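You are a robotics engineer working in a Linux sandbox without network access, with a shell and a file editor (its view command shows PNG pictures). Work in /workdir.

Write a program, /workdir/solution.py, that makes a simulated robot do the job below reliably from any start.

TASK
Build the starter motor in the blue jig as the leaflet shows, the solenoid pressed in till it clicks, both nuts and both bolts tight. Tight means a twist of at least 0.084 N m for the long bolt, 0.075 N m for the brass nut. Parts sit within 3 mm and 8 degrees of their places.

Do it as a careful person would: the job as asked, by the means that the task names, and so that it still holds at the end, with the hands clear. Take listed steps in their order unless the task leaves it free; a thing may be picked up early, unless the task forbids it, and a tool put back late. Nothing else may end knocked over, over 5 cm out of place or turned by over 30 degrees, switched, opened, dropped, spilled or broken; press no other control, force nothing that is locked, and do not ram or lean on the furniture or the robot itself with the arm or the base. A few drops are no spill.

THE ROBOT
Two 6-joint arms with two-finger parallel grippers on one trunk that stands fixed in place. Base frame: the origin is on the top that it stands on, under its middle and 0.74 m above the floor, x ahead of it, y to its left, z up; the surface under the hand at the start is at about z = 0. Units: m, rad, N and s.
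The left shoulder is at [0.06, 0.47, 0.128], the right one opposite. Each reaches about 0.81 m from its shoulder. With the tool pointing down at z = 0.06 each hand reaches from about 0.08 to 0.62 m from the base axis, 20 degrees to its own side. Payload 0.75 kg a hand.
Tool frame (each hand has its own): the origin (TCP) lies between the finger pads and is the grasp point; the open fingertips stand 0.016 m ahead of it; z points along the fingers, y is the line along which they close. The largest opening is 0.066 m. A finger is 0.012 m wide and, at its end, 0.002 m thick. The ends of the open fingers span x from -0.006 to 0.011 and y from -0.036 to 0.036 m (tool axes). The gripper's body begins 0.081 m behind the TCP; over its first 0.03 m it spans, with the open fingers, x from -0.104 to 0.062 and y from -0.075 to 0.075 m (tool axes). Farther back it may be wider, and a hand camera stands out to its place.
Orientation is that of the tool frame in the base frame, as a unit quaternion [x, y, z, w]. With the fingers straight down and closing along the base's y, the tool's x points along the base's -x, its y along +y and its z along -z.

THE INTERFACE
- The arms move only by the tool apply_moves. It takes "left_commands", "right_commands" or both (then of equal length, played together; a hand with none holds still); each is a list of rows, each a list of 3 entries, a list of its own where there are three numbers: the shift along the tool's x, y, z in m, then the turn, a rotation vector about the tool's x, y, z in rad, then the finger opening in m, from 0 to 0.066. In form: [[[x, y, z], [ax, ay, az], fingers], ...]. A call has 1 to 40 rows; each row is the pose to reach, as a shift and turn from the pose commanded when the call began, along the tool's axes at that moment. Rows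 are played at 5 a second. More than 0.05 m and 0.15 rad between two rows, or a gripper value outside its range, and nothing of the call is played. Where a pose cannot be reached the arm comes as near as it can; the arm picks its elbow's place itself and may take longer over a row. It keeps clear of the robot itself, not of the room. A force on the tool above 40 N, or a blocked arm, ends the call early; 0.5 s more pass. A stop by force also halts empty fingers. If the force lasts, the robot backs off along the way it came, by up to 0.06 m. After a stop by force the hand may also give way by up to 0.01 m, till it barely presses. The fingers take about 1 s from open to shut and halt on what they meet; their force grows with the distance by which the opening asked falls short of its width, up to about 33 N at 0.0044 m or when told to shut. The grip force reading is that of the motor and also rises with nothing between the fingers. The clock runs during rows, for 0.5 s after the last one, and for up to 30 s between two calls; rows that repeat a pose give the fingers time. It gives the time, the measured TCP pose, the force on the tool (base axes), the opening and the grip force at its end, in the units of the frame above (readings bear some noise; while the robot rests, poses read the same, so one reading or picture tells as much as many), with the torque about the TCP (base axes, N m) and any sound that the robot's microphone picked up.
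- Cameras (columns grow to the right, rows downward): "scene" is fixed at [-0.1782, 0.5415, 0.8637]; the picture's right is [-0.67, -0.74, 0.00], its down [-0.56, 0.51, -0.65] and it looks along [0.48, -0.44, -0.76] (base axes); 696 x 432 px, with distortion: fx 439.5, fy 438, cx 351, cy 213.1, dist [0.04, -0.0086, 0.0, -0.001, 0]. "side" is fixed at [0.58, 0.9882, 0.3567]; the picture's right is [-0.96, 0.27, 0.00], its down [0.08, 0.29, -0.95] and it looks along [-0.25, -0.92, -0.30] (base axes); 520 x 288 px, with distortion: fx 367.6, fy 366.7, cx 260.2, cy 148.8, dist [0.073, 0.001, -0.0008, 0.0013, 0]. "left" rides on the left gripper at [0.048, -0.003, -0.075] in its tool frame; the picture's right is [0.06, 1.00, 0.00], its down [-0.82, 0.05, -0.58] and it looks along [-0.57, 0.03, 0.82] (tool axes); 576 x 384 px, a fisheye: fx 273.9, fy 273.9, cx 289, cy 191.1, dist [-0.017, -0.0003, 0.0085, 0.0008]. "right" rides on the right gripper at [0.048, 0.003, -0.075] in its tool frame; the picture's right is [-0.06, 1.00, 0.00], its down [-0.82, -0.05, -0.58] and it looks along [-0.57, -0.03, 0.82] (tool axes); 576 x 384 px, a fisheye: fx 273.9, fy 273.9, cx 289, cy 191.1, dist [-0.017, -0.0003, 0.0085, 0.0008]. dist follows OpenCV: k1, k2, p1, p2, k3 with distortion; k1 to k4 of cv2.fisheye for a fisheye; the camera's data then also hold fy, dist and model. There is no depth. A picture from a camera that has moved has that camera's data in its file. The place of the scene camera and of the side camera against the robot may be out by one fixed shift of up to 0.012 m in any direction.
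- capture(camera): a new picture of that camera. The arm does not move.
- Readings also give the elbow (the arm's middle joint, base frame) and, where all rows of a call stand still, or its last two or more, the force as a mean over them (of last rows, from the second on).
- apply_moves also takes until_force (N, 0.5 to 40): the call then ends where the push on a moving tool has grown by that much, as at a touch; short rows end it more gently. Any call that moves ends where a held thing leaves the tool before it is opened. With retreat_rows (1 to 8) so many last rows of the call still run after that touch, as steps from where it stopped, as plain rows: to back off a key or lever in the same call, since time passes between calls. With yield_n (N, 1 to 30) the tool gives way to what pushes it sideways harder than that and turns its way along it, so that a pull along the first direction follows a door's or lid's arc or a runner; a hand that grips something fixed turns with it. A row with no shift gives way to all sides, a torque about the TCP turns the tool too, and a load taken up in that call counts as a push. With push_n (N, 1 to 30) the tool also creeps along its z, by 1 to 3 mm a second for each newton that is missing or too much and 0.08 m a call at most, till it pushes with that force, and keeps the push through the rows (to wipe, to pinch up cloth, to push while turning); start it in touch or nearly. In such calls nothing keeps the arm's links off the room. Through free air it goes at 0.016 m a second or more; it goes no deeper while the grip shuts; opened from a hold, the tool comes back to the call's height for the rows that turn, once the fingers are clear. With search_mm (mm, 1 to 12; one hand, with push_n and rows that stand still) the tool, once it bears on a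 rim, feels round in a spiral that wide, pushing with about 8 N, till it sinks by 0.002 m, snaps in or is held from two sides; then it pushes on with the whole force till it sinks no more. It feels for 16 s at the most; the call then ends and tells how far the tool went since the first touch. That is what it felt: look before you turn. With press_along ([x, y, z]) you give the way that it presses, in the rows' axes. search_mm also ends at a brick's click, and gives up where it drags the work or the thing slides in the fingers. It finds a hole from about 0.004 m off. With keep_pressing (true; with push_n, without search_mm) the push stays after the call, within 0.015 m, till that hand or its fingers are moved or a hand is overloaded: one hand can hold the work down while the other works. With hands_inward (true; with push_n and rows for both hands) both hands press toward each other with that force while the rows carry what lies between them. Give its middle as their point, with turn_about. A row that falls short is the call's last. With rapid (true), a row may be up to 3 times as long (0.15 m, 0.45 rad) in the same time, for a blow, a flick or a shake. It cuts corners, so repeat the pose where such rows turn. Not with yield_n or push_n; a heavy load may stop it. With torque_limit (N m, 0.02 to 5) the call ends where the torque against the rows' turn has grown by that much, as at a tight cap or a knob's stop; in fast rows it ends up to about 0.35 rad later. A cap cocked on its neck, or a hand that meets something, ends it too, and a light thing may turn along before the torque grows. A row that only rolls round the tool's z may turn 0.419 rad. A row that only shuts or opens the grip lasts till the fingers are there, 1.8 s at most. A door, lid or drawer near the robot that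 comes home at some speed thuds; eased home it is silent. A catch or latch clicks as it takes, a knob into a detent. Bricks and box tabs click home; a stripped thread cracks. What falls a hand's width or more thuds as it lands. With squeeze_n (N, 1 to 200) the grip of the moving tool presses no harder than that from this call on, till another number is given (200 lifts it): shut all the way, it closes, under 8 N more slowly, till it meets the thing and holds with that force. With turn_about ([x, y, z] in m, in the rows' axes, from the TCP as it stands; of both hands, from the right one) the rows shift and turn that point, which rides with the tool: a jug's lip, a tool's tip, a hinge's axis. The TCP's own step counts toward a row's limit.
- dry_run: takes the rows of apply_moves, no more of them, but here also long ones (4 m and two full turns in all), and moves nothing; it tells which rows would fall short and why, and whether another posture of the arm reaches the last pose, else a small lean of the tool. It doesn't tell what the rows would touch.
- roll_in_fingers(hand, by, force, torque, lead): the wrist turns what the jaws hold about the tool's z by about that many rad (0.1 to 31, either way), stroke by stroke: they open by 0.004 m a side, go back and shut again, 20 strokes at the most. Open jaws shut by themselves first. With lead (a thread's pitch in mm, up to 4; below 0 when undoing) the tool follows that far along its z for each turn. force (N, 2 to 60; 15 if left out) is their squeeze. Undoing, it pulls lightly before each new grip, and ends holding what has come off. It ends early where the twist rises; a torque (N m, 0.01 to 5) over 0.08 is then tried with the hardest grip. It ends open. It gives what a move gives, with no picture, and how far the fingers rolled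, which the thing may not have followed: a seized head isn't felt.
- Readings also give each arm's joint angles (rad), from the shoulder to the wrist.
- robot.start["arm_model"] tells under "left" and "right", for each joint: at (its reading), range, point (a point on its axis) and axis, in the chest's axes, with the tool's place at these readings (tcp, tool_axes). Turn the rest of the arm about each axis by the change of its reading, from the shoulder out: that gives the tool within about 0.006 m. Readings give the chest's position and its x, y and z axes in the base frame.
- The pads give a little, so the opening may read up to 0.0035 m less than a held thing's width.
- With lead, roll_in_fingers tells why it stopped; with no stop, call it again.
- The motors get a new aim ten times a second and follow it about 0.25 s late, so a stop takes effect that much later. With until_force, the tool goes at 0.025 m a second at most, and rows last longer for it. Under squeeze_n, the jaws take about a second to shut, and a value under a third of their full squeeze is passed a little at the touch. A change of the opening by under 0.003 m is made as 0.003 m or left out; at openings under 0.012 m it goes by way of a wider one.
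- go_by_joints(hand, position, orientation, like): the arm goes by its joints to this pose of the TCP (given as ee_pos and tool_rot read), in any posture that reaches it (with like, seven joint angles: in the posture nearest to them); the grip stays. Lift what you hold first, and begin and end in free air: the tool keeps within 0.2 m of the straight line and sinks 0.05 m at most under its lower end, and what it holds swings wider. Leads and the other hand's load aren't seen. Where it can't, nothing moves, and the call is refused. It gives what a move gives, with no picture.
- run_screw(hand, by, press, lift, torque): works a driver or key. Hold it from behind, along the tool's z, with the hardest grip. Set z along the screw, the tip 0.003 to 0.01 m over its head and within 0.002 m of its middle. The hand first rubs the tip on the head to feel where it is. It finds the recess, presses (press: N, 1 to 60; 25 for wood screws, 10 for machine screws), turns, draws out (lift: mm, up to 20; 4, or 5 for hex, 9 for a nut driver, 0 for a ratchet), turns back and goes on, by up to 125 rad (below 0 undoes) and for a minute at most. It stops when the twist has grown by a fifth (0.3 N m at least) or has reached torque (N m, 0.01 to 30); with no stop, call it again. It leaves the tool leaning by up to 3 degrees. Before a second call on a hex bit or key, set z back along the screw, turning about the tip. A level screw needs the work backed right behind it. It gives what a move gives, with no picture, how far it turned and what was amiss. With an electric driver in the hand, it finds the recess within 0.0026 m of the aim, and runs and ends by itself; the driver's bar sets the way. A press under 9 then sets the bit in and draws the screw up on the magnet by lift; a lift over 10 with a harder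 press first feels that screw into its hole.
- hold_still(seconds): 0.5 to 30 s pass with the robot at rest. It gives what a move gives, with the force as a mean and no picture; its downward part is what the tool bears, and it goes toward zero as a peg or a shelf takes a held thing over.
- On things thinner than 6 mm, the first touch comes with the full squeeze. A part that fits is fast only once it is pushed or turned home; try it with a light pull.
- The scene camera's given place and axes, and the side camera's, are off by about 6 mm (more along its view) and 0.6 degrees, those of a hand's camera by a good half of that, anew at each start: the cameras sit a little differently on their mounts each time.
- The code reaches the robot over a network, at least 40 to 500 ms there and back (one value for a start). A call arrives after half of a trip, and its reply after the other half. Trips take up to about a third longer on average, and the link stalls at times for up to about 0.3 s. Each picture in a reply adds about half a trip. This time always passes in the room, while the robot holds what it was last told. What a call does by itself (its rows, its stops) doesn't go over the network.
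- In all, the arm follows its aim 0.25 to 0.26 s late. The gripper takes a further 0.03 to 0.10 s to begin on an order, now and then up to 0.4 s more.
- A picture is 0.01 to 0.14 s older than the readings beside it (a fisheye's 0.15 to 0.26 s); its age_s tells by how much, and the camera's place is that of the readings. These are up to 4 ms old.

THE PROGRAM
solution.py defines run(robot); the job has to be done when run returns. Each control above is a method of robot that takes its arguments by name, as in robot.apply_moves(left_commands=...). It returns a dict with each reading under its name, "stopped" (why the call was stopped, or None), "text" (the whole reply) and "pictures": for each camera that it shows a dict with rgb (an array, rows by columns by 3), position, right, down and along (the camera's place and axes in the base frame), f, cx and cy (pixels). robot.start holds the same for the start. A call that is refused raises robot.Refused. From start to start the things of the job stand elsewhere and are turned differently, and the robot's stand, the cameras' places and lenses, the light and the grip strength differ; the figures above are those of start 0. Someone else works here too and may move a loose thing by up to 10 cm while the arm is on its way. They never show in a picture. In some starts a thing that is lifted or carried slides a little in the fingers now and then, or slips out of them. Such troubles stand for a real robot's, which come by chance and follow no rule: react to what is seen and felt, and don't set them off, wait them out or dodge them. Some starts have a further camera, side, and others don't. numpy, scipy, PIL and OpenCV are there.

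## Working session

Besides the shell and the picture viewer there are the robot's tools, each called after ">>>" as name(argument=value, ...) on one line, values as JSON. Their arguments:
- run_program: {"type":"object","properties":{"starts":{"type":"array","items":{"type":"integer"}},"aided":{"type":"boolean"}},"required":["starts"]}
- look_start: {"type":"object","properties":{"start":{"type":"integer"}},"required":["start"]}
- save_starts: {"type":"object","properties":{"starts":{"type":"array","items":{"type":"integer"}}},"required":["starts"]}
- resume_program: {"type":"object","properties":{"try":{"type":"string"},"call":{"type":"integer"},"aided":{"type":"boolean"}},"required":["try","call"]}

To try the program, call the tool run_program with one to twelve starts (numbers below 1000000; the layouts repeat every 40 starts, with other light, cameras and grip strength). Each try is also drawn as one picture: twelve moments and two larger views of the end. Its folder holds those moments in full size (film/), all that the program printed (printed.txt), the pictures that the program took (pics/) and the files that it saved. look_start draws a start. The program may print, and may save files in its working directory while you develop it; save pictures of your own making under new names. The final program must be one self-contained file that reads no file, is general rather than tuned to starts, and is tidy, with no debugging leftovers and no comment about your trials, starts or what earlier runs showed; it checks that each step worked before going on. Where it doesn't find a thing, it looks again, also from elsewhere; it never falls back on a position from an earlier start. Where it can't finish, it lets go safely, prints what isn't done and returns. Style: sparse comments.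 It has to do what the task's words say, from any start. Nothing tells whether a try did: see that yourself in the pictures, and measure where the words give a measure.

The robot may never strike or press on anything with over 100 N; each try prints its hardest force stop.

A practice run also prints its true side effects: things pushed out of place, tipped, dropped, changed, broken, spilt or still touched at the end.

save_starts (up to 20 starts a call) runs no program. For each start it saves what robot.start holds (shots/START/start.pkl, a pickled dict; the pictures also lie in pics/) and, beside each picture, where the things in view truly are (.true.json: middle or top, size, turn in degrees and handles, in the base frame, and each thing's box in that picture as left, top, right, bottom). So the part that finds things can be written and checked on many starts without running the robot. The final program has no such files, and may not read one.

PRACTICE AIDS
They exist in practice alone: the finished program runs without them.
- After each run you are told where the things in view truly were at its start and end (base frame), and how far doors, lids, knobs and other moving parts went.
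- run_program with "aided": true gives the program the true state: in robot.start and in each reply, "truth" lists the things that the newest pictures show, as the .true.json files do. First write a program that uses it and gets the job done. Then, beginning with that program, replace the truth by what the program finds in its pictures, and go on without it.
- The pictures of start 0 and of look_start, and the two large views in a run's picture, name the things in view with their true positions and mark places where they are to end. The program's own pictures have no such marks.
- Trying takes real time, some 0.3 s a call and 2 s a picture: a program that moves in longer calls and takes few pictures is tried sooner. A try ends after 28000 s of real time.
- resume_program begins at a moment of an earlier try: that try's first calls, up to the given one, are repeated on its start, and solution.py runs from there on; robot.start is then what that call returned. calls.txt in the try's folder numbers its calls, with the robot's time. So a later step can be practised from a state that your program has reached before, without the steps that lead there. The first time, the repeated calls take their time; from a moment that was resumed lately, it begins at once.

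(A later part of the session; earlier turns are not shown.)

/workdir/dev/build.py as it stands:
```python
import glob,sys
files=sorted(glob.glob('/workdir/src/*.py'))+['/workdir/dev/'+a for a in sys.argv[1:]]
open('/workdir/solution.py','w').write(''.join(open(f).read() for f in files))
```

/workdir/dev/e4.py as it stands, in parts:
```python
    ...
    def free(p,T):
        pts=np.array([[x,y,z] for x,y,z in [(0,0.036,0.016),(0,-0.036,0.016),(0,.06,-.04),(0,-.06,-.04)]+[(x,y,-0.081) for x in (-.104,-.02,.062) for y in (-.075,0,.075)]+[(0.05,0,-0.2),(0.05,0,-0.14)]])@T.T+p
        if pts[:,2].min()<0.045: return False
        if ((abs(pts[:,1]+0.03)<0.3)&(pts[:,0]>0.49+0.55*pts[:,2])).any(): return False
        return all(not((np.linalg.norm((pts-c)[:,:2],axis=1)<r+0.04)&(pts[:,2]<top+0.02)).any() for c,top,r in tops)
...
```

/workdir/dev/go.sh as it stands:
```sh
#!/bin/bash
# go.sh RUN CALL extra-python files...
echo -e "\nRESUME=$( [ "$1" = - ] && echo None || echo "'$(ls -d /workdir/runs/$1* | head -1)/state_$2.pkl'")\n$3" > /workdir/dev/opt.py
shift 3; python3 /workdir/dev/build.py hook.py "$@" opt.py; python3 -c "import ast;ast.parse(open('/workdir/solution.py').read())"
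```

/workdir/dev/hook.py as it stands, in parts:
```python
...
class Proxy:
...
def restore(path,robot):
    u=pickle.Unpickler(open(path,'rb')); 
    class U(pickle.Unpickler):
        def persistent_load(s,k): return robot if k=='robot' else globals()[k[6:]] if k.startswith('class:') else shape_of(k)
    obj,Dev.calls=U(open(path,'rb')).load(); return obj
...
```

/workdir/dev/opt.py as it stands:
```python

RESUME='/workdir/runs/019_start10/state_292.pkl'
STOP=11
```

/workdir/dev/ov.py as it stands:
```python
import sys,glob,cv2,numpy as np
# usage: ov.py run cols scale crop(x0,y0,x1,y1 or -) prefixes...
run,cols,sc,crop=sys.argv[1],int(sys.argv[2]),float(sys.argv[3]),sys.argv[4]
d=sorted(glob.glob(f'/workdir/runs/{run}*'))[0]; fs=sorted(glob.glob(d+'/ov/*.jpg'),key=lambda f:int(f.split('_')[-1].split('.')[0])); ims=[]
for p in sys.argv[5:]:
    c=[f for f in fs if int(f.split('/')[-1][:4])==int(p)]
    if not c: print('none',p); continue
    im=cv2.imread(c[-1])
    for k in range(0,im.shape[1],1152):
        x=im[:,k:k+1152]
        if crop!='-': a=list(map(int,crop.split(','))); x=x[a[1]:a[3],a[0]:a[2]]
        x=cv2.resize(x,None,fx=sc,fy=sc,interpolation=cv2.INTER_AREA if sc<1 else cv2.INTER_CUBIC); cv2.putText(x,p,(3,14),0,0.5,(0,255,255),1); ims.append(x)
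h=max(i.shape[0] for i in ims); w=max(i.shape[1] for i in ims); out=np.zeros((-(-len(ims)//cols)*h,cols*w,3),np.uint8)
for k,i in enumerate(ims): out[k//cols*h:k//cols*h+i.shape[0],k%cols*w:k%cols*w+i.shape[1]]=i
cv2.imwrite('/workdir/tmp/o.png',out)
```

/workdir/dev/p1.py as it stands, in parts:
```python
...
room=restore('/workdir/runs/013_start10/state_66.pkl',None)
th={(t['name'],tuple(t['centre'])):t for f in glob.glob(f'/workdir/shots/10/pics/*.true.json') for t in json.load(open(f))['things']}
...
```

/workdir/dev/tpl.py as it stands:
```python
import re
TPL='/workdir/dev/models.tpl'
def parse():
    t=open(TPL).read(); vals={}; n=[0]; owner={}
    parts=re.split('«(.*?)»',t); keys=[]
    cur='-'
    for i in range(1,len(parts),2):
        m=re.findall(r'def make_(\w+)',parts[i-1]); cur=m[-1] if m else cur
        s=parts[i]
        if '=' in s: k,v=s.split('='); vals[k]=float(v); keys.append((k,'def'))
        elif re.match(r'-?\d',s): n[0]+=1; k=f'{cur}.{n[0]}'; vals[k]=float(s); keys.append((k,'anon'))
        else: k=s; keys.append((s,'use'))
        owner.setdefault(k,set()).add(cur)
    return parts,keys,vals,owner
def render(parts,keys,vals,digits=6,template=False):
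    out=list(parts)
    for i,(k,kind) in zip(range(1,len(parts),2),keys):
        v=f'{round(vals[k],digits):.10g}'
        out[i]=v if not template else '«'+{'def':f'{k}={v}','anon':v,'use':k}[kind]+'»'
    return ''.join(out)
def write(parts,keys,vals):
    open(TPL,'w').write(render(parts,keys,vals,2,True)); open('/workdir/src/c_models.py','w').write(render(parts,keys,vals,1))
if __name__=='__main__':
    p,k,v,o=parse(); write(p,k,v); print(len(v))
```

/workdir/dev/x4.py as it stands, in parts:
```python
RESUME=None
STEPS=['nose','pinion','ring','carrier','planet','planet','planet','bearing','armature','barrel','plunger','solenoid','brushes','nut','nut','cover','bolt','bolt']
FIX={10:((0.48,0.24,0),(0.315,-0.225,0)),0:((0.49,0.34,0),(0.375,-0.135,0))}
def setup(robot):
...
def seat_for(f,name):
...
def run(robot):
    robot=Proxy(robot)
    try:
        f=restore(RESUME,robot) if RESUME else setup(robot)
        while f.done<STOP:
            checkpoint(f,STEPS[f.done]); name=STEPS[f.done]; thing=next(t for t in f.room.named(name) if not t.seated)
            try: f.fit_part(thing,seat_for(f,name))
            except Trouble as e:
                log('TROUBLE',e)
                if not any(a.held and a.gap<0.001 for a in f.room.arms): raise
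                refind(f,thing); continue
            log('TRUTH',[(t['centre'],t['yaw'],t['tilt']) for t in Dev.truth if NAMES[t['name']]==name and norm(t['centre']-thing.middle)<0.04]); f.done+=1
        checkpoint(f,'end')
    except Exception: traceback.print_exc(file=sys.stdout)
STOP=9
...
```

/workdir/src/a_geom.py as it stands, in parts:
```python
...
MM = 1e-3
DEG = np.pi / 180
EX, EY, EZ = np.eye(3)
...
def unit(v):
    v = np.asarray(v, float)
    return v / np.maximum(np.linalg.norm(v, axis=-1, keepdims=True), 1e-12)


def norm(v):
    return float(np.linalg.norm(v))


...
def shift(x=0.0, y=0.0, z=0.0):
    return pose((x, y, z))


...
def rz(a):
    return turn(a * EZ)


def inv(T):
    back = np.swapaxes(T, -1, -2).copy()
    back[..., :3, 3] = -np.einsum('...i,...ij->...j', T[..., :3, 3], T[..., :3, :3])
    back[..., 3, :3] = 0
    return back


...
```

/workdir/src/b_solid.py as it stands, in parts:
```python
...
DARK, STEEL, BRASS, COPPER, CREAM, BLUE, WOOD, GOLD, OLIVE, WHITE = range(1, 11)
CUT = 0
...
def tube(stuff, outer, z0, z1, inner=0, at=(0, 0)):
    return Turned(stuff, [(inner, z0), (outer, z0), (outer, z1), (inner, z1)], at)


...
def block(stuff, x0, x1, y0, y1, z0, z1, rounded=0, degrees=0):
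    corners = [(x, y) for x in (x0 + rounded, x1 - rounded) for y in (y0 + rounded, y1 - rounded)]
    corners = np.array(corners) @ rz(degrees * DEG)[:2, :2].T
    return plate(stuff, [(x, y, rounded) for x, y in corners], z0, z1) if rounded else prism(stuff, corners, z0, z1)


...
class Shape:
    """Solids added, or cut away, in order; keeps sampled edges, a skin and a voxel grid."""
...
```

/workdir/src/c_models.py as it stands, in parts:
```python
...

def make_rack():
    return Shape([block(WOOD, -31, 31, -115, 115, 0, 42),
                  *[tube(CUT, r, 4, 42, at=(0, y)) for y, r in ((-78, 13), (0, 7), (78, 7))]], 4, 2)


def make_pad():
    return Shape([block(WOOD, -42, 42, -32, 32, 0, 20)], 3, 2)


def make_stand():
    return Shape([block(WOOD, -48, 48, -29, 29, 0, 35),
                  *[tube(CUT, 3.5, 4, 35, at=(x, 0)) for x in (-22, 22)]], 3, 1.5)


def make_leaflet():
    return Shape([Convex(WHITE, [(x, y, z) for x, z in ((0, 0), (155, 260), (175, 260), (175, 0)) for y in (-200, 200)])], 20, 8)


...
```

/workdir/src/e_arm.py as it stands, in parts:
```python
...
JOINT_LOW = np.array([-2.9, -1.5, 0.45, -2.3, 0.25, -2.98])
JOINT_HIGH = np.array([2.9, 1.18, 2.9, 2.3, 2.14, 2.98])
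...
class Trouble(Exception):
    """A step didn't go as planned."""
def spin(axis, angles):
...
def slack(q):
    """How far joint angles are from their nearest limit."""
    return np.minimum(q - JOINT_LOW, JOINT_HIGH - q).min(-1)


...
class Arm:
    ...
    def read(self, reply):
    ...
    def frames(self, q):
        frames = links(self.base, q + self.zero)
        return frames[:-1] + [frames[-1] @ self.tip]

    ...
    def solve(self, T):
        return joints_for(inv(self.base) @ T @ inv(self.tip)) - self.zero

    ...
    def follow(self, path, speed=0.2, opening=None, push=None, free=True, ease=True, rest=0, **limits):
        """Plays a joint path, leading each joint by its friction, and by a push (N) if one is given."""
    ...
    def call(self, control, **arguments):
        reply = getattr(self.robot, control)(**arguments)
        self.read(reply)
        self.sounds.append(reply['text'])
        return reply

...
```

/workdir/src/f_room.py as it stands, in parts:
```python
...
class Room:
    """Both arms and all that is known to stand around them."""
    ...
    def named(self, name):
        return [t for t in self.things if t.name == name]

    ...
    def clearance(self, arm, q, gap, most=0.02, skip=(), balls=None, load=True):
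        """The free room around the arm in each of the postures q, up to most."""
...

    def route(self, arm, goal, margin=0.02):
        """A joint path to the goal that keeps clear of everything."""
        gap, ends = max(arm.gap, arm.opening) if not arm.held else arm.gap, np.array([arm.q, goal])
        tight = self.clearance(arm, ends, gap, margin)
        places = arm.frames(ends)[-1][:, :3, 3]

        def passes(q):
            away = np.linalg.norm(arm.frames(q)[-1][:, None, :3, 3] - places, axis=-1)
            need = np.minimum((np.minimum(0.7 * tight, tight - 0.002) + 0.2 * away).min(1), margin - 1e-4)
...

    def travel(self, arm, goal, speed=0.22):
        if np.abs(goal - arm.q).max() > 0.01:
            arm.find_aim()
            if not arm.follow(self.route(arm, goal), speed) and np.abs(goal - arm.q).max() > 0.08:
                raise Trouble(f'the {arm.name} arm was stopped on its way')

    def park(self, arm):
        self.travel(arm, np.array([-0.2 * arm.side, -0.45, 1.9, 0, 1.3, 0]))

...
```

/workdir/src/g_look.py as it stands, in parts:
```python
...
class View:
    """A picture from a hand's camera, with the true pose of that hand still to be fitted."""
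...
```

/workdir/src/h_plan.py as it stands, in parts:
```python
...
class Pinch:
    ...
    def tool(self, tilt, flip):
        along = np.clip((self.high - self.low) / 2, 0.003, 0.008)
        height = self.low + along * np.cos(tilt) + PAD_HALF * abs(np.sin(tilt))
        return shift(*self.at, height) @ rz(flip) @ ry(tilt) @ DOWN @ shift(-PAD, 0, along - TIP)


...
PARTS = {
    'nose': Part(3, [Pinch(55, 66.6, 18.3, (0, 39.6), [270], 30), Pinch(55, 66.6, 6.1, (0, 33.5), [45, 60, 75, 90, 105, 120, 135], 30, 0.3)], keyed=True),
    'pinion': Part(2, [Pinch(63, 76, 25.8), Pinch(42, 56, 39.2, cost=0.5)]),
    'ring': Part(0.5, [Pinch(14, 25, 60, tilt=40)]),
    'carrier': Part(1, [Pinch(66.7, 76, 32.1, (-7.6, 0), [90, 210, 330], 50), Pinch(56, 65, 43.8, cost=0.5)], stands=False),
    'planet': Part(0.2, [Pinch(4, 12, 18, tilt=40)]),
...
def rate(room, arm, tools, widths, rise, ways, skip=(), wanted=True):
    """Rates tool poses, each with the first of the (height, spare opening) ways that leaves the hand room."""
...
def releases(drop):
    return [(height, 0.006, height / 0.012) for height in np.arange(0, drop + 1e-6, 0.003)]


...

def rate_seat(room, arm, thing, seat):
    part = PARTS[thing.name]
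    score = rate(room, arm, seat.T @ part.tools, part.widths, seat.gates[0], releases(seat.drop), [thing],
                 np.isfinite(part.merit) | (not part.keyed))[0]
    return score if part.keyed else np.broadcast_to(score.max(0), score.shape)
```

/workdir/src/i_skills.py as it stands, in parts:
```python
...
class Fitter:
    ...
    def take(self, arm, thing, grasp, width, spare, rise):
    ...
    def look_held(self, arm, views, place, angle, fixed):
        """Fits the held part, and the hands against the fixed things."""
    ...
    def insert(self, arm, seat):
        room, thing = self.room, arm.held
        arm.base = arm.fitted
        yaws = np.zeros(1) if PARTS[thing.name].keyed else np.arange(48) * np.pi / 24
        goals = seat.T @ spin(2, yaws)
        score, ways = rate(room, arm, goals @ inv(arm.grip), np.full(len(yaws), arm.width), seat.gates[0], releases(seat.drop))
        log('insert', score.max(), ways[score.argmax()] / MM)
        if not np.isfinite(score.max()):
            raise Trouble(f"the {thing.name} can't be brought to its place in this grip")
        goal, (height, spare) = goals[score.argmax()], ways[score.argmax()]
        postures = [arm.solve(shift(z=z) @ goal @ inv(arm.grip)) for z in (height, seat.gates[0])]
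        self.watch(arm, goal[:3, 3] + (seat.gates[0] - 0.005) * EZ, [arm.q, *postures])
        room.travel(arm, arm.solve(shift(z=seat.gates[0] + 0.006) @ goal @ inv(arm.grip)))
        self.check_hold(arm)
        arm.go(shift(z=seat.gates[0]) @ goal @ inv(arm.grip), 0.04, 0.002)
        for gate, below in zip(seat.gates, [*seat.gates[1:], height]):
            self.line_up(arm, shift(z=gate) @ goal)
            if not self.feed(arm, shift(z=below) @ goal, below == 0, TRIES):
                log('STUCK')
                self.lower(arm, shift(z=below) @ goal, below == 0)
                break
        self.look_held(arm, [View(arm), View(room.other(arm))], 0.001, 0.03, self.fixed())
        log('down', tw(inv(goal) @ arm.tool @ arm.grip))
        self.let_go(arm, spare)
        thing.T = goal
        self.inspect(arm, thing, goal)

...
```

```bash
cd /workdir; tail -n +18 runs/022*/log.txt | cut -c1-200; grep -v -e planet -e ring runs/022*/met.txt | grep -e nut -e block -e rack
```

```text
[330 416s] inspect bearing [ 0.  -0.2  0.6 -4.1 -2.6 -0.9] 0.56 0.56
[330 416s] TRUTH [([0.325, -0.03, 0.125], 150.0, 0)]
[330 416s] CHECKPOINT armature 330 real 37 wait 33 cpu 4
[330 416s] plan left 525 389 3.60 (np.int64(0), np.int64(6)) -0.40 [ 0. 20.]
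[333 426s] locate armature [-0.6  0.2 -1.7] [-4.1 -1.   0.1] tool [-1.   0.2  0.9 -0.1  0.   0. ] 0.61
[337 429s] locate armature [-0.2 -0.  -0.2] [0.  0.3 0.2] tool [-0.1 -0.7  1.1  0.1  0.  -0. ] 0.62
[338 431s] at grasp [-0.4  0.1 -0.1 -0.1 -0.1  0.3] [ 0.8 -0.1  2.9]
[341 435s] gap 27.40 27.80 32.00 [-0.1 -0.1  1.6  0.1 -0.2  0.2]
[342 436s] lifted [-0.4 -3.3 -1.3] [  2.6   0.4 -10.4] 27.40
[343 436s] held armature [-0.4 -1.1 -0.2 -0.7  0.4 -1.2] 0.56/0.00 tool [-0.  0.  0.  0.  0.  0.]
[343 436s] insert 2.00 [0. 6.]
[352 446s] held armature [-0.7 -0.2 -0.4 -0.1  0.6  1.6] 0.57/0.71 0.54/0.72 tool [-1.3 -0.8  0.1 -0.4  0.3  0.1]
[352 446s]   gate [-0.9 -0.1  0.5] [0.3 1.  1.8]
[357 452s]   lower 20.32 [-1.3 -0.6  0.2] [  8.4 -13.5  -2.1] 27.40
[358 453s]   lower 10.28 [-0.5 -0.4 -2.1] [  8.6 -13.8  -1.8] 27.40
[359 455s]   lower 0.00 [ 0.4 -1.   0.3] [  7.3 -10.5  -0.9] 27.40
[361 455s] held armature [-0.3  0.2  0.1  0.2  0.1  0.5] 0.56/0.69 0.55/0.71 tool [-0.5 -0.1  0.2  0.   0.1  0. ]
[361 455s] down [ 1.1  0.2  0.4  0.1 -0.3  0.6]
[366 459s] inspect armature [ 0.9  0.2  0.7 -0.1  0.6 -0.4] 0.59 0.57
[366 459s] TRUTH [([0.325, -0.031, 0.167], -73.0, 0)]
[366 459s] CHECKPOINT barrel 366 real 73 wait 67 cpu 6
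[366 459s] plan right 270 130 2.96 (np.int64(0), np.int64(16)) -0.60 [ 0. 20.]
[369 465s] locate barrel [-0.2 -0.6  1.7] [3.2 2.7 0.4] tool [-2.1  0.8  1.8  0.1 -0.2  0.1] 0.61
[371 466s] locate barrel [ 0.1 -0.1 -1.5] [ 0.4  0.  -0.1] tool [-0.4  0.1 -0.6  0.  -0.1 -0. ] 0.66
[374 470s] at grasp [0.8 0.4 0.2 0.1 0.  0.1] [ 6.1 -0.2  0.5]
[375 471s] gap 3.90 2.50 33.30 [ 0.2  0.6 -0.3 -0.   0.  -0.1]
[376 473s] lifted [-0.9  2.6 -8.7] [  2.   -0.6 -10.5] 3.90
[377 473s] held barrel [-0.8  0.9 -0.7 -0.  -0.6 -1.9] 0.60/0.00 tool [0. 0. 0. 0. 0. 0.]
[377 473s] insert 1.47 [0. 6.]
[385 493s] held barrel [15.4  1.  -4.5  0.7 -8.2  3.2] 0.56/0.71 0.77/0.58 tool [ 1.7  3.7 -0.7  0.5 -0.   0. ]
[385 493s]   gate [17.3 -2.9 -3.4] [ 0.9 -8.1  3.2]
[385 493s] TROUBLE the right arm can't reach along that line
{'name': 'brass nut', 'centre': [0.294, -0.411, 0.005], 'size': [0.017, 0.017, 0.009], 'yaw': 99.0, 'tilt': 0, 'foot_top_z': [0.0, 0.009]}
{'name': 'square block', 'centre': [0.296, -0.234, 0.012], 'size': [0.076, 0.076, 0.024], 'yaw': -101.0, 'tilt': 0, 'foot_top_z': [0.0, 0.024]}
{'name': 'bolt block', 'centre': [0.471, -0.216, 0.021], 'size': [0.09, 0.056, 0.042], 'yaw': -111.0, 'tilt': 0, 'foot_top_z': [0.0, 0.042]}
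{'name': 'shaft block', 'centre': [0.48, 0.24, 0.021], 'size': [0.23, 0.06, 0.042], 'yaw': -90.0, 'tilt': 0, 'foot_top_z': [0.0, 0.042]}
```

```bash
cd /workdir; python3 dev/ov.py 022 2 0.6 - 371 377 385; tail -22 runs/022*/calls.txt | cut -c1-150
```

```text
364 459.3 s apply_moves
365 459.4 s capture
366 459.5 s capture
367 461.7 s apply_moves
368 464.9 s apply_moves
369 465.0 s capture
370 466.5 s apply_moves
371 466.6 s capture
372 468.5 s apply_moves
373 469.3 s apply_moves
374 470.1 s apply_moves
375 471.3 s apply_moves
376 472.9 s apply_moves
377 473.0 s capture
378 474.8 s apply_moves
379 479.8 s apply_moves
380 485.4 s apply_moves
381 490.4 s apply_moves
382 491.8 s apply_moves
383 493.2 s apply_moves
384 493.3 s capture
385 493.4 s capture
```

View /workdir/tmp/o.png

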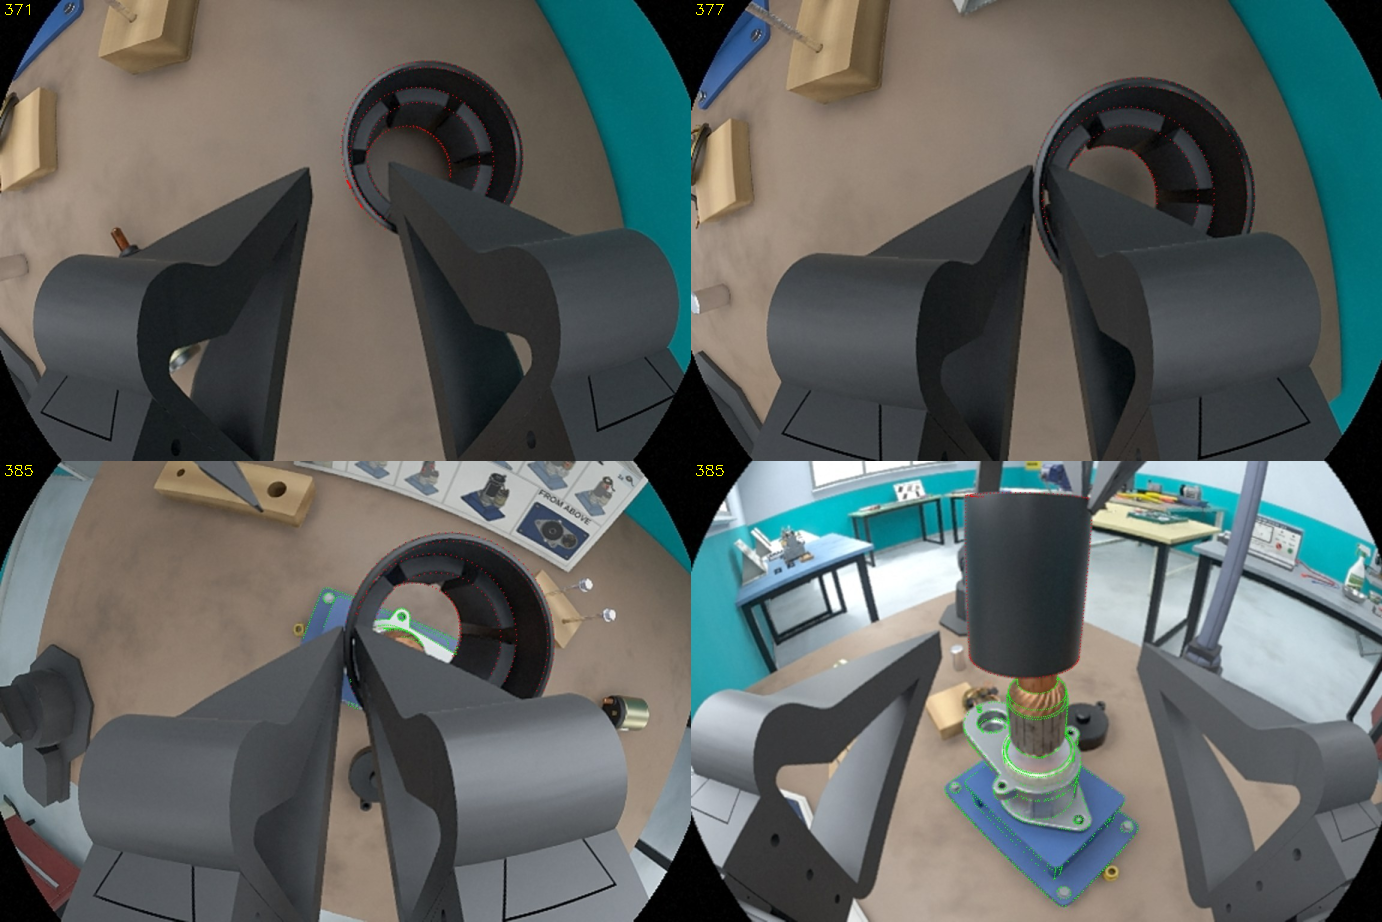

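```bash
cd /workdir; python3 - <<'E'
p='src/f_room.py'; s=open(p).read()
a=s.index("    def route(self"); b=s.index("    def travel(self")
s=s[:a]+'''    def route(self, arm, goal, level, margin=0.02):
        """A joint path to the goal that keeps clear of everything; if level, the tool keeps its slant."""
        gap, ends = max(arm.gap, arm.opening) if not arm.held else arm.gap, np.array([arm.q, goal])
        tight = self.clearance(arm, ends, gap, margin)
        tools = arm.frames(ends)[-1]

        def levelled(q):
            if not level:
                return q
            T = arm.frames(q)[-1]
            up = T[:, :3, :3] @ tools[1, 2, :3]
            T[:, :3, :3] = Rotation.from_rotvec(unit(np.cross(up, EZ)) * np.arccos(np.clip(up[:, 2:], -1, 1))).as_matrix() @ T[:, :3, :3]
            return np.clip(arm.solve(T), JOINT_LOW + 0.02, JOINT_HIGH - 0.02)

        def passes(q):
            T = arm.frames(q)[-1]
            away = np.linalg.norm(T[:, None, :3, 3] - tools[:, :3, 3], axis=-1)
            need = np.minimum((np.minimum(0.7 * tight, tight - 0.002) + 0.2 * away).min(1), margin - 1e-4)
            return (self.clearance(arm, q, gap, margin) >= need) & ((T[:, 2, :3] @ tools[1, 2, :3] > 0.99) | (not level))

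        def leg(a, b):
            """The postures from a to b, or None if that way isn't free."""
            q = levelled(np.linspace(a, b, int(np.abs((b - a) * [1, 1, 1, 0.5, 0.5, 0.3]).max() / 0.03) + 2))
            smooth = np.abs(np.diff(np.r_[[a], q, [b]], axis=0)).max() < 0.4
            return q if smooth and (len(q) < 8 or passes(q[2::4]).all()) and passes(q).all() else None

        nodes, known = ends, {(0, 1): leg(*ends)}
        if known[0, 1] is not None:
            return np.r_[known[0, 1], [goal]]
        for spread in (0.3, 0.6, 1.0, 1.0):
            share = np.clip(self.rng.uniform(-0.3, 1.3, (60, 1)), 0, 1)
            fresh = ends[0] + share * (ends[1] - ends[0]) + self.rng.normal(0, spread, (60, 6)) * [0.3, 0.3, 0.4, 0.3, 0.4, 0.3]
            fresh[:, 1] -= spread * self.rng.uniform(0, 0.7, 60)
            exits = [arm.solve(shift(z=up) @ T @ shift(z=-back)) for T in tools
                     for up, back in ((0, 0.06 * spread), (0.1 * spread, 0.1 * spread), (0.15 * spread, 0))]
            fresh = levelled(np.clip(np.r_[fresh, exits], JOINT_LOW + 0.05, JOINT_HIGH - 0.05))
            nodes = np.r_[nodes, fresh[passes(fresh)]]
            cost = np.linalg.norm((nodes[:, None] - nodes) * [1, 1, 1, 0.5, 0.5, 0.3], axis=-1) ** 1.1 + 0.05
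            for _ in range(60):
                for (i, j), way in known.items():
                    cost[i, j] = cost[j, i] = 0 if way is None else cost[i, j]
                before = dijkstra(cost, indices=0, return_predecessors=True)[1]
                if before[1] < 0:
                    break
                path = [1]
                while path[0]:
                    path.insert(0, before[path[0]])
                for pair in zip(path, path[1:]):
                    if pair not in known:
                        known[pair] = leg(*nodes[list(pair)])
                    if known[pair] is None:
                        break
                else:
                    return np.concatenate([known[pair] for pair in zip(path, path[1:])] + [[goal]])
        if level:
            return self.route(arm, goal, False, margin)
        raise Trouble(f'no free way for the {arm.name} arm')

'''+s[b:]
s=s.replace("""            if not arm.follow(self.route(arm, goal), speed) and""","""            level = bool(arm.held) and arm.tool[2, :3] @ arm.frames(goal)[-1][2, :3] > 0.985
            if not arm.follow(self.route(arm, goal, level), speed) and""")
open(p,'w').write(s)
p='dev/models.tpl'; s=open(p).read()
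a=s.index("def make_rack"); b=s.index("def make_leaflet")
print(s[a:b])
s=s[:a]+'''def make_rack():
    return Shape([block(WOOD, -30, 30, -115, 115, 0, 42),
                  *[tube(CUT, r, 4, 42, at=(0, y)) for y, r in ((-78, 13), (0, 7), (78, 7))]], 4, 2)


def make_pad():
    return Shape([block(WOOD, -38, 38, -38, 38, 0, 24)], 3, 2)


def make_stand():
    return Shape([block(WOOD, -45, 45, -28, 28, 0, 42),
                  *[tube(CUT, 3.5, 4, 42, at=(x, 0)) for x in (-22, 22)]], 3, 1.5)


'''+s[b:]
open(p,'w').write(s)
E
python3 dev/tpl.py; sed -i "s/FIX={10:((0.48,0.24,0),(0.315,-0.225,0))/FIX={10:((0.48,0.24,0),(0.296,-0.234,-101*DEG))/" dev/x4.py
python3 - <<'E'
p='/workdir/dev/x4.py'; s=open(p).read()
s=s.replace("        while f.done<STOP:\n","        f.room.named('pad')[0].T=shift(0.296,-0.234)@rz(-101*DEG)\n        while f.done<STOP:\n")
open(p,'w').write(s)
E
dev/go.sh 022 366 "STOP=11" x4.py
```

```text
def make_rack():
    return Shape([block(WOOD, -«rkx=31», «rkx», -«rky=115», «rky», 0, «rkh=42»),
                  *[tube(CUT, r, 4, «rkh», at=(0, y)) for y, r in ((-«rkd=78», «13»), (0, «rkr=7»), («rkd», «rkr»))]], 4, 2)


def make_pad():
    return Shape([block(WOOD, -«pdx=42», «pdx», -«pdy=32», «pdy», 0, «20»)], 3, 2)


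def make_stand():
    return Shape([block(WOOD, -«stx=48», «stx», -«sty=29», «sty», 0, «sth=35»),
                  *[tube(CUT, 3.5, 4, «sth», at=(x, 0)) for x in (-22, 22)]], 3, 1.5)



207
```

>>> resume_program(try="022_start10", call=366, aided=true)

```text
start 10: the program ran to its end; ended at 503 s after 22 calls; force stops 0; side effects: st yoke is still touched; picture: runs/023_start10/film.png
truly, at the start (base frame, m): nose casting middle [0.315, 0.212, 0.035], turned -102.0 degrees; pinion clutch middle [0.567, 0.224, 0.038], turned -176.0 degrees; ring gear middle [0.583, 0.362, 0.013], turned -61.0 degrees; planet carrier middle [0.252, 0.357, 0.038], turned 127.0 degrees; planet gear middle [0.239, 0.086, 0.006], turned -24.0 degrees; planet gear middle [0.184, 0.111, 0.006], turned 162.0 degrees; planet gear middle [0.206, 0.251, 0.006], turned 96.0 degrees; bearing plate middle [0.442, 0.015, 0.005], turned 166.0 degrees; armature middle [0.472, 0.42, 0.06], turned -100.0 degrees; magnet barrel middle [0.583, -0.402, 0.045], turned 69.0 degrees; solenoid plunger middle [0.224, -0.331, 0.022], turned -32.0 degrees; brush plate middle [0.252, -0.21, 0.016], turned -154.0 degrees; brush cover middle [0.19, -0.082, 0.02], turned -88.0 degrees; new solenoid middle [0.398, -0.414, 0.026], turned 106.0 degrees; long bolt middle [0.478, -0.195, 0.071], turned -111.0 degrees; long bolt middle [0.463, -0.236, 0.071], turned -111.0 degrees
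truly, at the end (base frame, m): nose casting middle [0.323, -0.044, 0.079], turned -90.0 degrees; ring gear middle [0.325, -0.03, 0.111], turned 90.0 degrees; bearing plate middle [0.325, -0.03, 0.125], turned 150.0 degrees; armature middle [0.325, -0.031, 0.167], turned -73.0 degrees; magnet barrel middle [0.335, -0.026, 0.276], turned 28.0 degrees; solenoid plunger middle [0.224, -0.331, 0.022], turned -32.0 degrees; brush plate middle [0.252, -0.21, 0.016], turned -154.0 degrees; brush cover middle [0.19, -0.082, 0.02], turned -88.0 degrees; new solenoid middle [0.398, -0.414, 0.026], turned 106.0 degrees; long bolt middle [0.478, -0.195, 0.071], turned -111.0 degrees; long bolt middle [0.463, -0.236, 0.071], turned -111.0 degrees; brass nut middle [0.294, -0.411, 0.005], turned 99.0 degrees; brass nut middle [0.324, 0.073, 0.005], turned 23.0 degrees; starter leaflet middle [0.644, -0.034, 0.133], turned -89.0 degrees; shaft block middle [0.48, 0.24, 0.021], turned -90.0 degrees; bolt block middle [0.471, -0.216, 0.021], turned -111.0 degrees
Traceback (most recent call last):
  File "solution.py", line 1664, in run
    try: f.fit_part(thing,seat_for(f,name))
         ~~~~~~~~~~^^^^^^^^^^^^^^^^^^^^^^^^
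  File "solution.py", line 1551, in fit_part
    self.insert(arm, seat)
    ~~~~~~~~~~~^^^^^^^^^^^
  File "solution.py", line 1506, in insert
    self.line_up(arm, shift(z=gate) @ goal)
    ~~~~~~~~~~~~^^^^^^^^^^^^^^^^^^^^^^^^^^^
  File "solution.py", line 1464, in line_up
    arm.go(target @ inv(arm.grip), 0.03, 0.001)
    ~~~~~~^^^^^^^^^^^^^^^^^^^^^^^^^^^^^^^^^^^^^
  File "solution.py", line 913, in go
    whole = self.follow(self.line(T), speed, **options)
                        ~~~~~~~~~^^^
  File "solution.py", line 831, in line
    raise Trouble(f"the {self.name} arm can't reach along that line")
<run_path>.Trouble: the right arm can't reach along that line
```

```bash
cd /workdir; cat runs/023*/log.txt | cut -c1-200
```

```text
[366 0s] CHECKPOINT barrel 366 real 55 wait 0 cpu 1
[366 0s] plan right 270 130 2.96 (np.int64(0), np.int64(16)) -0.60 [ 0. 20.]
[369 466s] locate barrel [-0.  -0.6 -2.8] [3.3 3.1 0.4] tool [-2.2  0.9  2.   0.1 -0.3  0.1] 0.64
[373 469s] locate barrel [-0.1 -0.1  0.9] [ 0.1 -0.  -0.1] tool [-0.1  0.2 -0.4 -0.  -0.   0. ] 0.63
[375 472s] at grasp [-0.4  0.5  0.1 -0.2 -0.2 -0.2] [ 3.7 -0.1 -1.1]
[376 473s] gap 4.00 2.50 33.30 [ 0.   0.7  0.6 -0.4  0.1 -0.1]
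[377 474s] lifted [ 0.5  2.1 -8. ] [  0.8  -0.5 -10.6] 4.00
[378 474s] held barrel [-1.7  1.  -0.2  0.1 -0.3 -2.3] 0.61/0.00 tool [0. 0. 0. 0. 0. 0.]
[378 474s] insert 1.47 [0. 6.]
[388 503s] held barrel [17.   0.3  0.2  0.2 -9.8  2.5] 0.54/0.65 0.70/0.60 tool [ 2.2  3.3 -0.7  0.4 -0.2  0.1]
[388 503s]   gate [18.  -2.   0.2] [ 0.4 -9.5  2.6]
[388 503s] TROUBLE the right arm can't reach along that line
```

```bash
cd /workdir; tail -12 runs/023*/calls.txt; ls runs/023*/film
```

```text
377 474.3 s apply_moves
378 474.4 s capture
379 476.2 s apply_moves
380 481.1 s apply_moves
381 492.8 s apply_moves
382 497.8 s apply_moves
383 499.2 s apply_moves
384 500.4 s apply_moves
385 501.4 s apply_moves
386 502.6 s apply_moves
387 502.6 s capture
388 502.8 s capture
00_376s.png
01_397s.png
02_397s.png
03_420s.png
04_420s.png
05_442s.png
06_442s.png
07_466s.png
08_466s.png
09_493s.png
10_493s.png
11_503s.png
```

View /workdir/runs/023_start10/film.png

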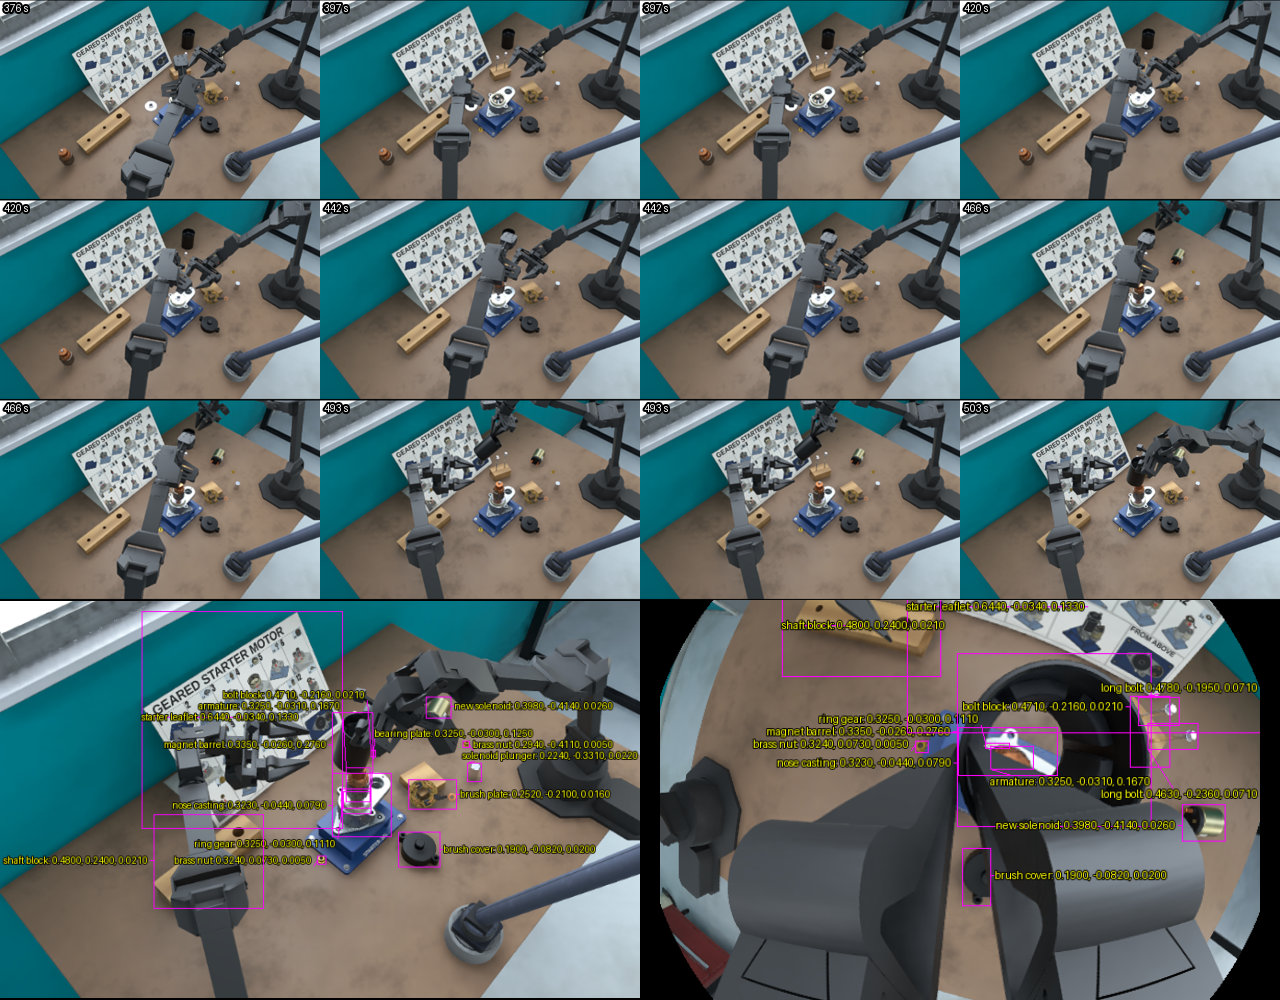

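```bash
cd /workdir; cat dev/p1.py; cat > dev/off.py <<'E'
import sys,os,glob
sys.path.insert(0,'/workdir/dev')
from lib import *
os.chdir('/workdir/tmp')
exec(open('/workdir/dev/hook.py').read())
log=lambda *a: print(*[f'{x:.2f}' if isinstance(x,float) else x for x in a])
def load(run,call): return restore(glob.glob(f'/workdir/runs/{run}*/state_{call}.pkl')[0],None)
E
cat > tmp/t.py <<'E'
exec(open('/workdir/dev/off.py').read()); exec(open('/workdir/dev/x4.py').read())
f=load('022',366); room=f.room; arm=room.arms[1]; th=room.named('barrel')[0]; g=PARTS['barrel'].tools[0,16]
arm.q=arm.solve(shift(z=0.03)@th.T@g); arm.held=th; arm.grip=inv(g); arm.gap=0.004
room.arms[0].q=np.array([-0.2,-0.45,1.9,0,1.3,0])
seat=seat_for(f,'barrel'); yaws=np.arange(48)*np.pi/24; goals=seat.T@spin(2,yaws)
score,ways=rate(room,arm,goals@g,np.full(48,0.0025),seat.gates[0],releases(0)); print(score)
goal=arm.solve(shift(z=0.129)@goals[score.argmax()]@g); print(arm.q,goal,slack(goal),sep='\n')
p=room.route(arm,goal,True); T=arm.frames(p)[-1]@arm.grip
np.set_printoptions(precision=2); print(np.c_[p,T[:,:3,3],np.arccos(T[:,2,2])/DEG][::4])
E
python3 tmp/t.py
```

```text
exec(open('/workdir/solution.py').read())
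os.chdir('/workdir/tmp'); Dev.log=sys.stdout
import json,glob
room=restore('/workdir/runs/013_start10/state_66.pkl',None)
th={(t['name'],tuple(t['centre'])):t for f in glob.glob(f'/workdir/shots/10/pics/*.true.json') for t in json.load(open(f))['things']}
for t in th.values(): room.things.append(Thing(NAMES[t['name']],truepose(t)))
room.floor=0; f=Fitter(room)
class Stop(Exception): pass
def take(*a): raise Stop
f.take=take
for name in STEPS:
    t0=time.time(); th=next(t for t in room.named(name) if not t.seated); seat=seat_for(f,name); print(name)
    try: f.fit_part(th,seat)
    except (Stop,Trouble) as e: print(e,time.time()-t0)
    th.T=seat.T; th.seated=True
[-inf -inf -inf -inf -inf -inf -inf -inf -inf -inf -inf -inf -inf -inf  1.   1.6  1.6  1.5  1.3  0.7 -inf -inf  0.9  1.4  1.3  1.3  1.2  1.2  1.1  1.1  0.8 -inf -inf
 -inf -inf -inf -inf -inf -inf -inf -inf -inf -inf -inf -inf -inf -inf -inf]
[-0.   0.4  1.5  0.5  1.1  1.7]
[ 1.2  0.5  0.7 -0.4  1.6 -2.4]
0.2078889157103206
[[-0.05  0.38  1.51  0.53  1.1   1.65  0.58 -0.4   0.03   nan]
 [-0.01  0.45  1.34  0.5   1.43  1.27  0.55 -0.36  0.05   nan]
 [ 0.07  0.52  1.16  0.4   1.74  0.9   0.51 -0.33  0.06   nan]
 [ 0.16  0.55  1.03  0.25  1.98  0.52  0.47 -0.32  0.09   nan]
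 [ 0.26  0.51  1.    0.05  2.11  0.11  0.43 -0.32  0.12   nan]
 [ 0.37  0.41  1.03 -0.14  2.12 -0.28  0.41 -0.32  0.15  2.78]
 [ 0.47  0.4   1.   -0.25  2.12 -0.5   0.4  -0.31  0.16  3.42]
 [ 0.6   0.41  0.94 -0.37  2.12 -0.77  0.39 -0.29  0.18  2.66]
 [ 0.73  0.41  0.9  -0.48  2.12 -1.04  0.37 -0.26  0.2   0.31]
 [ 0.86  0.38  0.88 -0.55  2.06 -1.3   0.37 -0.24  0.21   nan]
 [ 0.97  0.35  0.86 -0.59  1.98 -1.55  0.36 -0.21  0.23   nan]
 [ 1.07  0.31  0.85 -0.59  1.9  -1.79  0.34 -0.18  0.25   nan]
 [ 1.15  0.28  0.81 -0.56  1.84 -2.04  0.33 -0.15  0.28   nan]
 [ 1.2   0.35  0.76 -0.51  1.72 -2.19  0.33 -0.1   0.26   nan]
 [ 1.25  0.47  0.66 -0.41  1.61 -2.42  0.32 -0.02  0.24   nan]]/workdir/tmp/t.py:9: RuntimeWarning: invalid value encountered in arccos
  np.set_printoptions(precision=2); print(np.c_[p,T[:,:3,3],np.arccos(T[:,2,2])/DEG][::4])
```

```bash
cd /workdir; python3 - <<'E'
p='src/h_plan.py'; s=open(p).read()
a=s.index("def rate_seat")
s=s[:a]+'''def rate_seat(room, arm, thing, seat):
    """Rates each grasp for the seat, and for the roll of the wrist on the way there."""
    part = PARTS[thing.name]
    score = rate(room, arm, seat.T @ part.tools, part.widths, seat.gates[0], releases(seat.drop), [thing],
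                 np.isfinite(part.merit) | (not part.keyed))[0]
    here, there = (q[..., 5] - q[..., 0] for q in (arm.solve(T @ part.tools) for T in (thing.T, seat.T)))
    if part.keyed:
        return score - 0.04 * (here - there) ** 2
    return (score - 0.04 * (here[:, None] - there) ** 2).max(1)
'''
open(p,'w').write(s)
p='src/i_skills.py'; s=open(p).read()
s=s.replace("""        log('insert', score""","""        q = arm.solve(goals @ inv(arm.grip))
        score -= 0.04 * (q[:, 5] - q[:, 0] - arm.q[5] + arm.q[0]) ** 2
        log('insert', score""")
open(p,'w').write(s)
p='dev/hook.py'; s=open(p).read()
s+='''
_route=Room.route
def route(self,arm,goal,level,*a):
    t=time.process_time(); p=_route(self,arm,goal,level,*a)
    if arm.held: T=arm.frames(p)[-1]@arm.grip; log('route',level,len(p),'tilt',float(np.arccos(np.clip(T[:,2,2],-1,1)).max()/DEG),arm.q,goal,time.process_time()-t)
    return p
Room.route=route
'''
open(p,'w').write(s)
E
dev/go.sh 022 366 "STOP=11" x4.py
```

```text
(no output)
```

>>> resume_program(try="022_start10", call=366, aided=true)

```text
start 10: the program ran to its end; ended at 497 s after 21 calls; force stops 0; side effects: st yoke is still touched; picture: runs/024_start10/film.png
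truly, at the start (base frame, m): nose casting middle [0.315, 0.212, 0.035], turned -102.0 degrees; pinion clutch middle [0.567, 0.224, 0.038], turned -176.0 degrees; ring gear middle [0.583, 0.362, 0.013], turned -61.0 degrees; planet carrier middle [0.252, 0.357, 0.038], turned 127.0 degrees; planet gear middle [0.239, 0.086, 0.006], turned -24.0 degrees; planet gear middle [0.184, 0.111, 0.006], turned 162.0 degrees; planet gear middle [0.206, 0.251, 0.006], turned 96.0 degrees; bearing plate middle [0.442, 0.015, 0.005], turned 166.0 degrees; armature middle [0.472, 0.42, 0.06], turned -100.0 degrees; magnet barrel middle [0.583, -0.402, 0.045], turned 69.0 degrees; solenoid plunger middle [0.224, -0.331, 0.022], turned -32.0 degrees; brush plate middle [0.252, -0.21, 0.016], turned -154.0 degrees; brush cover middle [0.19, -0.082, 0.02], turned -88.0 degrees; new solenoid middle [0.398, -0.414, 0.026], turned 106.0 degrees; long bolt middle [0.478, -0.195, 0.071], turned -111.0 degrees; long bolt middle [0.463, -0.236, 0.071], turned -111.0 degrees
truly, at the end (base frame, m): nose casting middle [0.323, -0.044, 0.079], turned -90.0 degrees; ring gear middle [0.325, -0.03, 0.111], turned 90.0 degrees; bearing plate middle [0.325, -0.03, 0.125], turned 150.0 degrees; armature middle [0.325, -0.031, 0.167], turned -73.0 degrees; magnet barrel middle [0.334, -0.028, 0.277], turned 100.0 degrees; solenoid plunger middle [0.224, -0.331, 0.022], turned -32.0 degrees; brush plate middle [0.252, -0.21, 0.016], turned -154.0 degrees; brush cover middle [0.19, -0.082, 0.02], turned -88.0 degrees; new solenoid middle [0.398, -0.414, 0.026], turned 106.0 degrees; long bolt middle [0.478, -0.195, 0.071], turned -111.0 degrees; long bolt middle [0.463, -0.236, 0.071], turned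 -111.0 degrees; brass nut middle [0.294, -0.411, 0.005], turned 99.0 degrees; brass nut middle [0.324, 0.073, 0.005], turned 23.0 degrees; starter leaflet middle [0.644, -0.034, 0.133], turned -89.0 degrees; shaft block middle [0.48, 0.24, 0.021], turned -90.0 degrees; bolt block middle [0.471, -0.216, 0.021], turned -111.0 degrees
Traceback (most recent call last):
  File "solution.py", line 1677, in run
    try: f.fit_part(thing,seat_for(f,name))
         ~~~~~~~~~~^^^^^^^^^^^^^^^^^^^^^^^^
  File "solution.py", line 1557, in fit_part
    self.insert(arm, seat)
    ~~~~~~~~~~~^^^^^^^^^^^
  File "solution.py", line 1512, in insert
    self.line_up(arm, shift(z=gate) @ goal)
    ~~~~~~~~~~~~^^^^^^^^^^^^^^^^^^^^^^^^^^^
  File "solution.py", line 1468, in line_up
    arm.go(target @ inv(arm.grip), 0.03, 0.001)
    ~~~~~~^^^^^^^^^^^^^^^^^^^^^^^^^^^^^^^^^^^^^
  File "solution.py", line 913, in go
    whole = self.follow(self.line(T), speed, **options)
                        ~~~~~~~~~^^^
  File "solution.py", line 831, in line
    raise Trouble(f"the {self.name} arm can't reach along that line")
<run_path>.Trouble: the right arm can't reach along that line
```

```bash
cd /workdir; cat runs/024*/log.txt | cut -c1-200
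```

```text
[366 0s] CHECKPOINT barrel 366 real 1 wait 0 cpu 1
[366 0s] plan right 270 130 2.94 (np.int64(19), np.int64(16)) -0.60 [ 0. 20.]
[369 471s] locate barrel [-0.1 -0.6  0.8] [3.5 2.8 0.3] tool [-0.6  1.1  2.1 -0.1 -0.2  0. ] 0.58
[371 472s] locate barrel [-0.3 -0.1 -0. ] [-0.1 -0.1  0. ] tool [-0.   0.2  0.2  0.  -0.   0. ] 0.62
[375 477s] at grasp [-0.   0.7  0.1 -0.1 -0.2  0.1] [ 0.2  0.3 -2.4]
[376 478s] gap 3.90 2.50 33.70 [ 0.6  0.6  0.1  0.1 -0.1  0.1]
[377 480s] lifted [ -0.2   0.1 -11.4] [  0.6  -0.2 -10.5] 3.70
[378 480s] held barrel [ 0.4  0.1 -0.9 -1.   0.  -1.5] 0.62/0.00 tool [0. 0. 0. 0. 0. 0.]
[378 480s] insert 1.48 [0. 6.]
[380 487s] route True 43 tilt 0.00 [ 0.3  0.3  1.6 -0.3  0.7 -2.6] [ 1.2  0.5  0.7 -0.4  1.6 -2.5] 1.50
[387 497s] held barrel [ 2.8 -9.2 -1.1 -4.8 -1.6  2.1] 0.53/0.68 0.67/0.59 tool [ 2.4  3.5 -1.1  0.4 -0.2  0.2]
[387 497s]   gate [  1.  -12.8   0.4] [-4.6 -2.1  2.2]
[387 497s] TROUBLE the right arm can't reach along that line
```

```bash
cd /workdir; cat > dev/x5.py <<'E'

def run(robot):
    robot=Proxy(robot)
    try:
        f=restore(RESUME,robot); room=f.room; arm=room.arms[1]; thing=room.named('barrel')[0]; part=PARTS['barrel']; grasp=part.tools[19,16]
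        arm.width=0.0025; f.take(arm,thing,grasp,0.0025,0.02,0.03); room.park(room.arms[0])
        for i in range(3): arm.call('hold_still',seconds=2); f.look_held(arm,[View(arm)],0.002,0.08,[])
        seat=seat_for(f,'barrel'); goals=seat.T@spin(2,np.arange(48)*np.pi/24)
        score,ways=rate(room,arm,goals@inv(arm.grip),np.full(48,0.0025),seat.gates[0],releases(0)); q=arm.solve(goals@inv(arm.grip)); score-=0.04*(q[:,5]-q[:,0]-arm.q[5]+arm.q[0])**2
        p=room.route(arm,arm.solve(shift(z=0.129)@goals[score.argmax()]@inv(arm.grip)),True)
        for leg in np.array_split(p,7):
            arm.follow(leg,0.22); T=arm.tool@arm.grip; log('at',T[:3,3]/MM,(arm.q-leg[-1])*1000,arm.force); f.look_held(arm,[View(arm)],0.002,0.08,[])
    except Exception: traceback.print_exc(file=sys.stdout)
E
dev/go.sh 022 366 "STOP=11" x4.py x5.py
```

```text
(no output)
```

>>> resume_program(try="022_start10", call=366)

```text
start 10: the program ran to its end; ended at 503 s after 31 calls; force stops 0; side effects: st yoke is still touched; picture: runs/025_start10/film.png
truly, at the start (base frame, m): nose casting middle [0.315, 0.212, 0.035], turned -102.0 degrees; pinion clutch middle [0.567, 0.224, 0.038], turned -176.0 degrees; ring gear middle [0.583, 0.362, 0.013], turned -61.0 degrees; planet carrier middle [0.252, 0.357, 0.038], turned 127.0 degrees; planet gear middle [0.239, 0.086, 0.006], turned -24.0 degrees; planet gear middle [0.184, 0.111, 0.006], turned 162.0 degrees; planet gear middle [0.206, 0.251, 0.006], turned 96.0 degrees; bearing plate middle [0.442, 0.015, 0.005], turned 166.0 degrees; armature middle [0.472, 0.42, 0.06], turned -100.0 degrees; magnet barrel middle [0.583, -0.402, 0.045], turned 69.0 degrees; solenoid plunger middle [0.224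, -0.331, 0.022], turned -32.0 degrees; brush plate middle [0.252, -0.21, 0.016], turned -154.0 degrees; brush cover middle [0.19, -0.082, 0.02], turned -88.0 degrees; new solenoid middle [0.398, -0.414, 0.026], turned 106.0 degrees; long bolt middle [0.478, -0.195, 0.071], turned -111.0 degrees; long bolt middle [0.463, -0.236, 0.071], turned -111.0 degrees
truly, at the end (base frame, m): nose casting middle [0.323, -0.044, 0.079], turned -90.0 degrees; ring gear middle [0.325, -0.03, 0.111], turned 90.0 degrees; bearing plate middle [0.325, -0.03, 0.125], turned 150.0 degrees; armature middle [0.325, -0.031, 0.167], turned -73.0 degrees; magnet barrel middle [0.327, -0.032, 0.291], turned 110.0 degrees; solenoid plunger middle [0.224, -0.331, 0.022], turned -32.0 degrees; brush plate middle [0.252, -0.21, 0.016], turned -154.0 degrees; brush cover middle [0.19, -0.082, 0.02], turned -88.0 degrees; new solenoid middle [0.398, -0.414, 0.026], turned 106.0 degrees; long bolt middle [0.478, -0.195, 0.071], turned -111.0 degrees; long bolt middle [0.463, -0.236, 0.071], turned -111.0 degrees; brass nut middle [0.294, -0.411, 0.005], turned 99.0 degrees; brass nut middle [0.324, 0.073, 0.005], turned 23.0 degrees; shaft block middle [0.48, 0.24, 0.021], turned -90.0 degrees; square block middle [0.296, -0.234, 0.012], turned -101.0 degrees; bolt block middle [0.471, -0.216, 0.021], turned -111.0 degrees
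```

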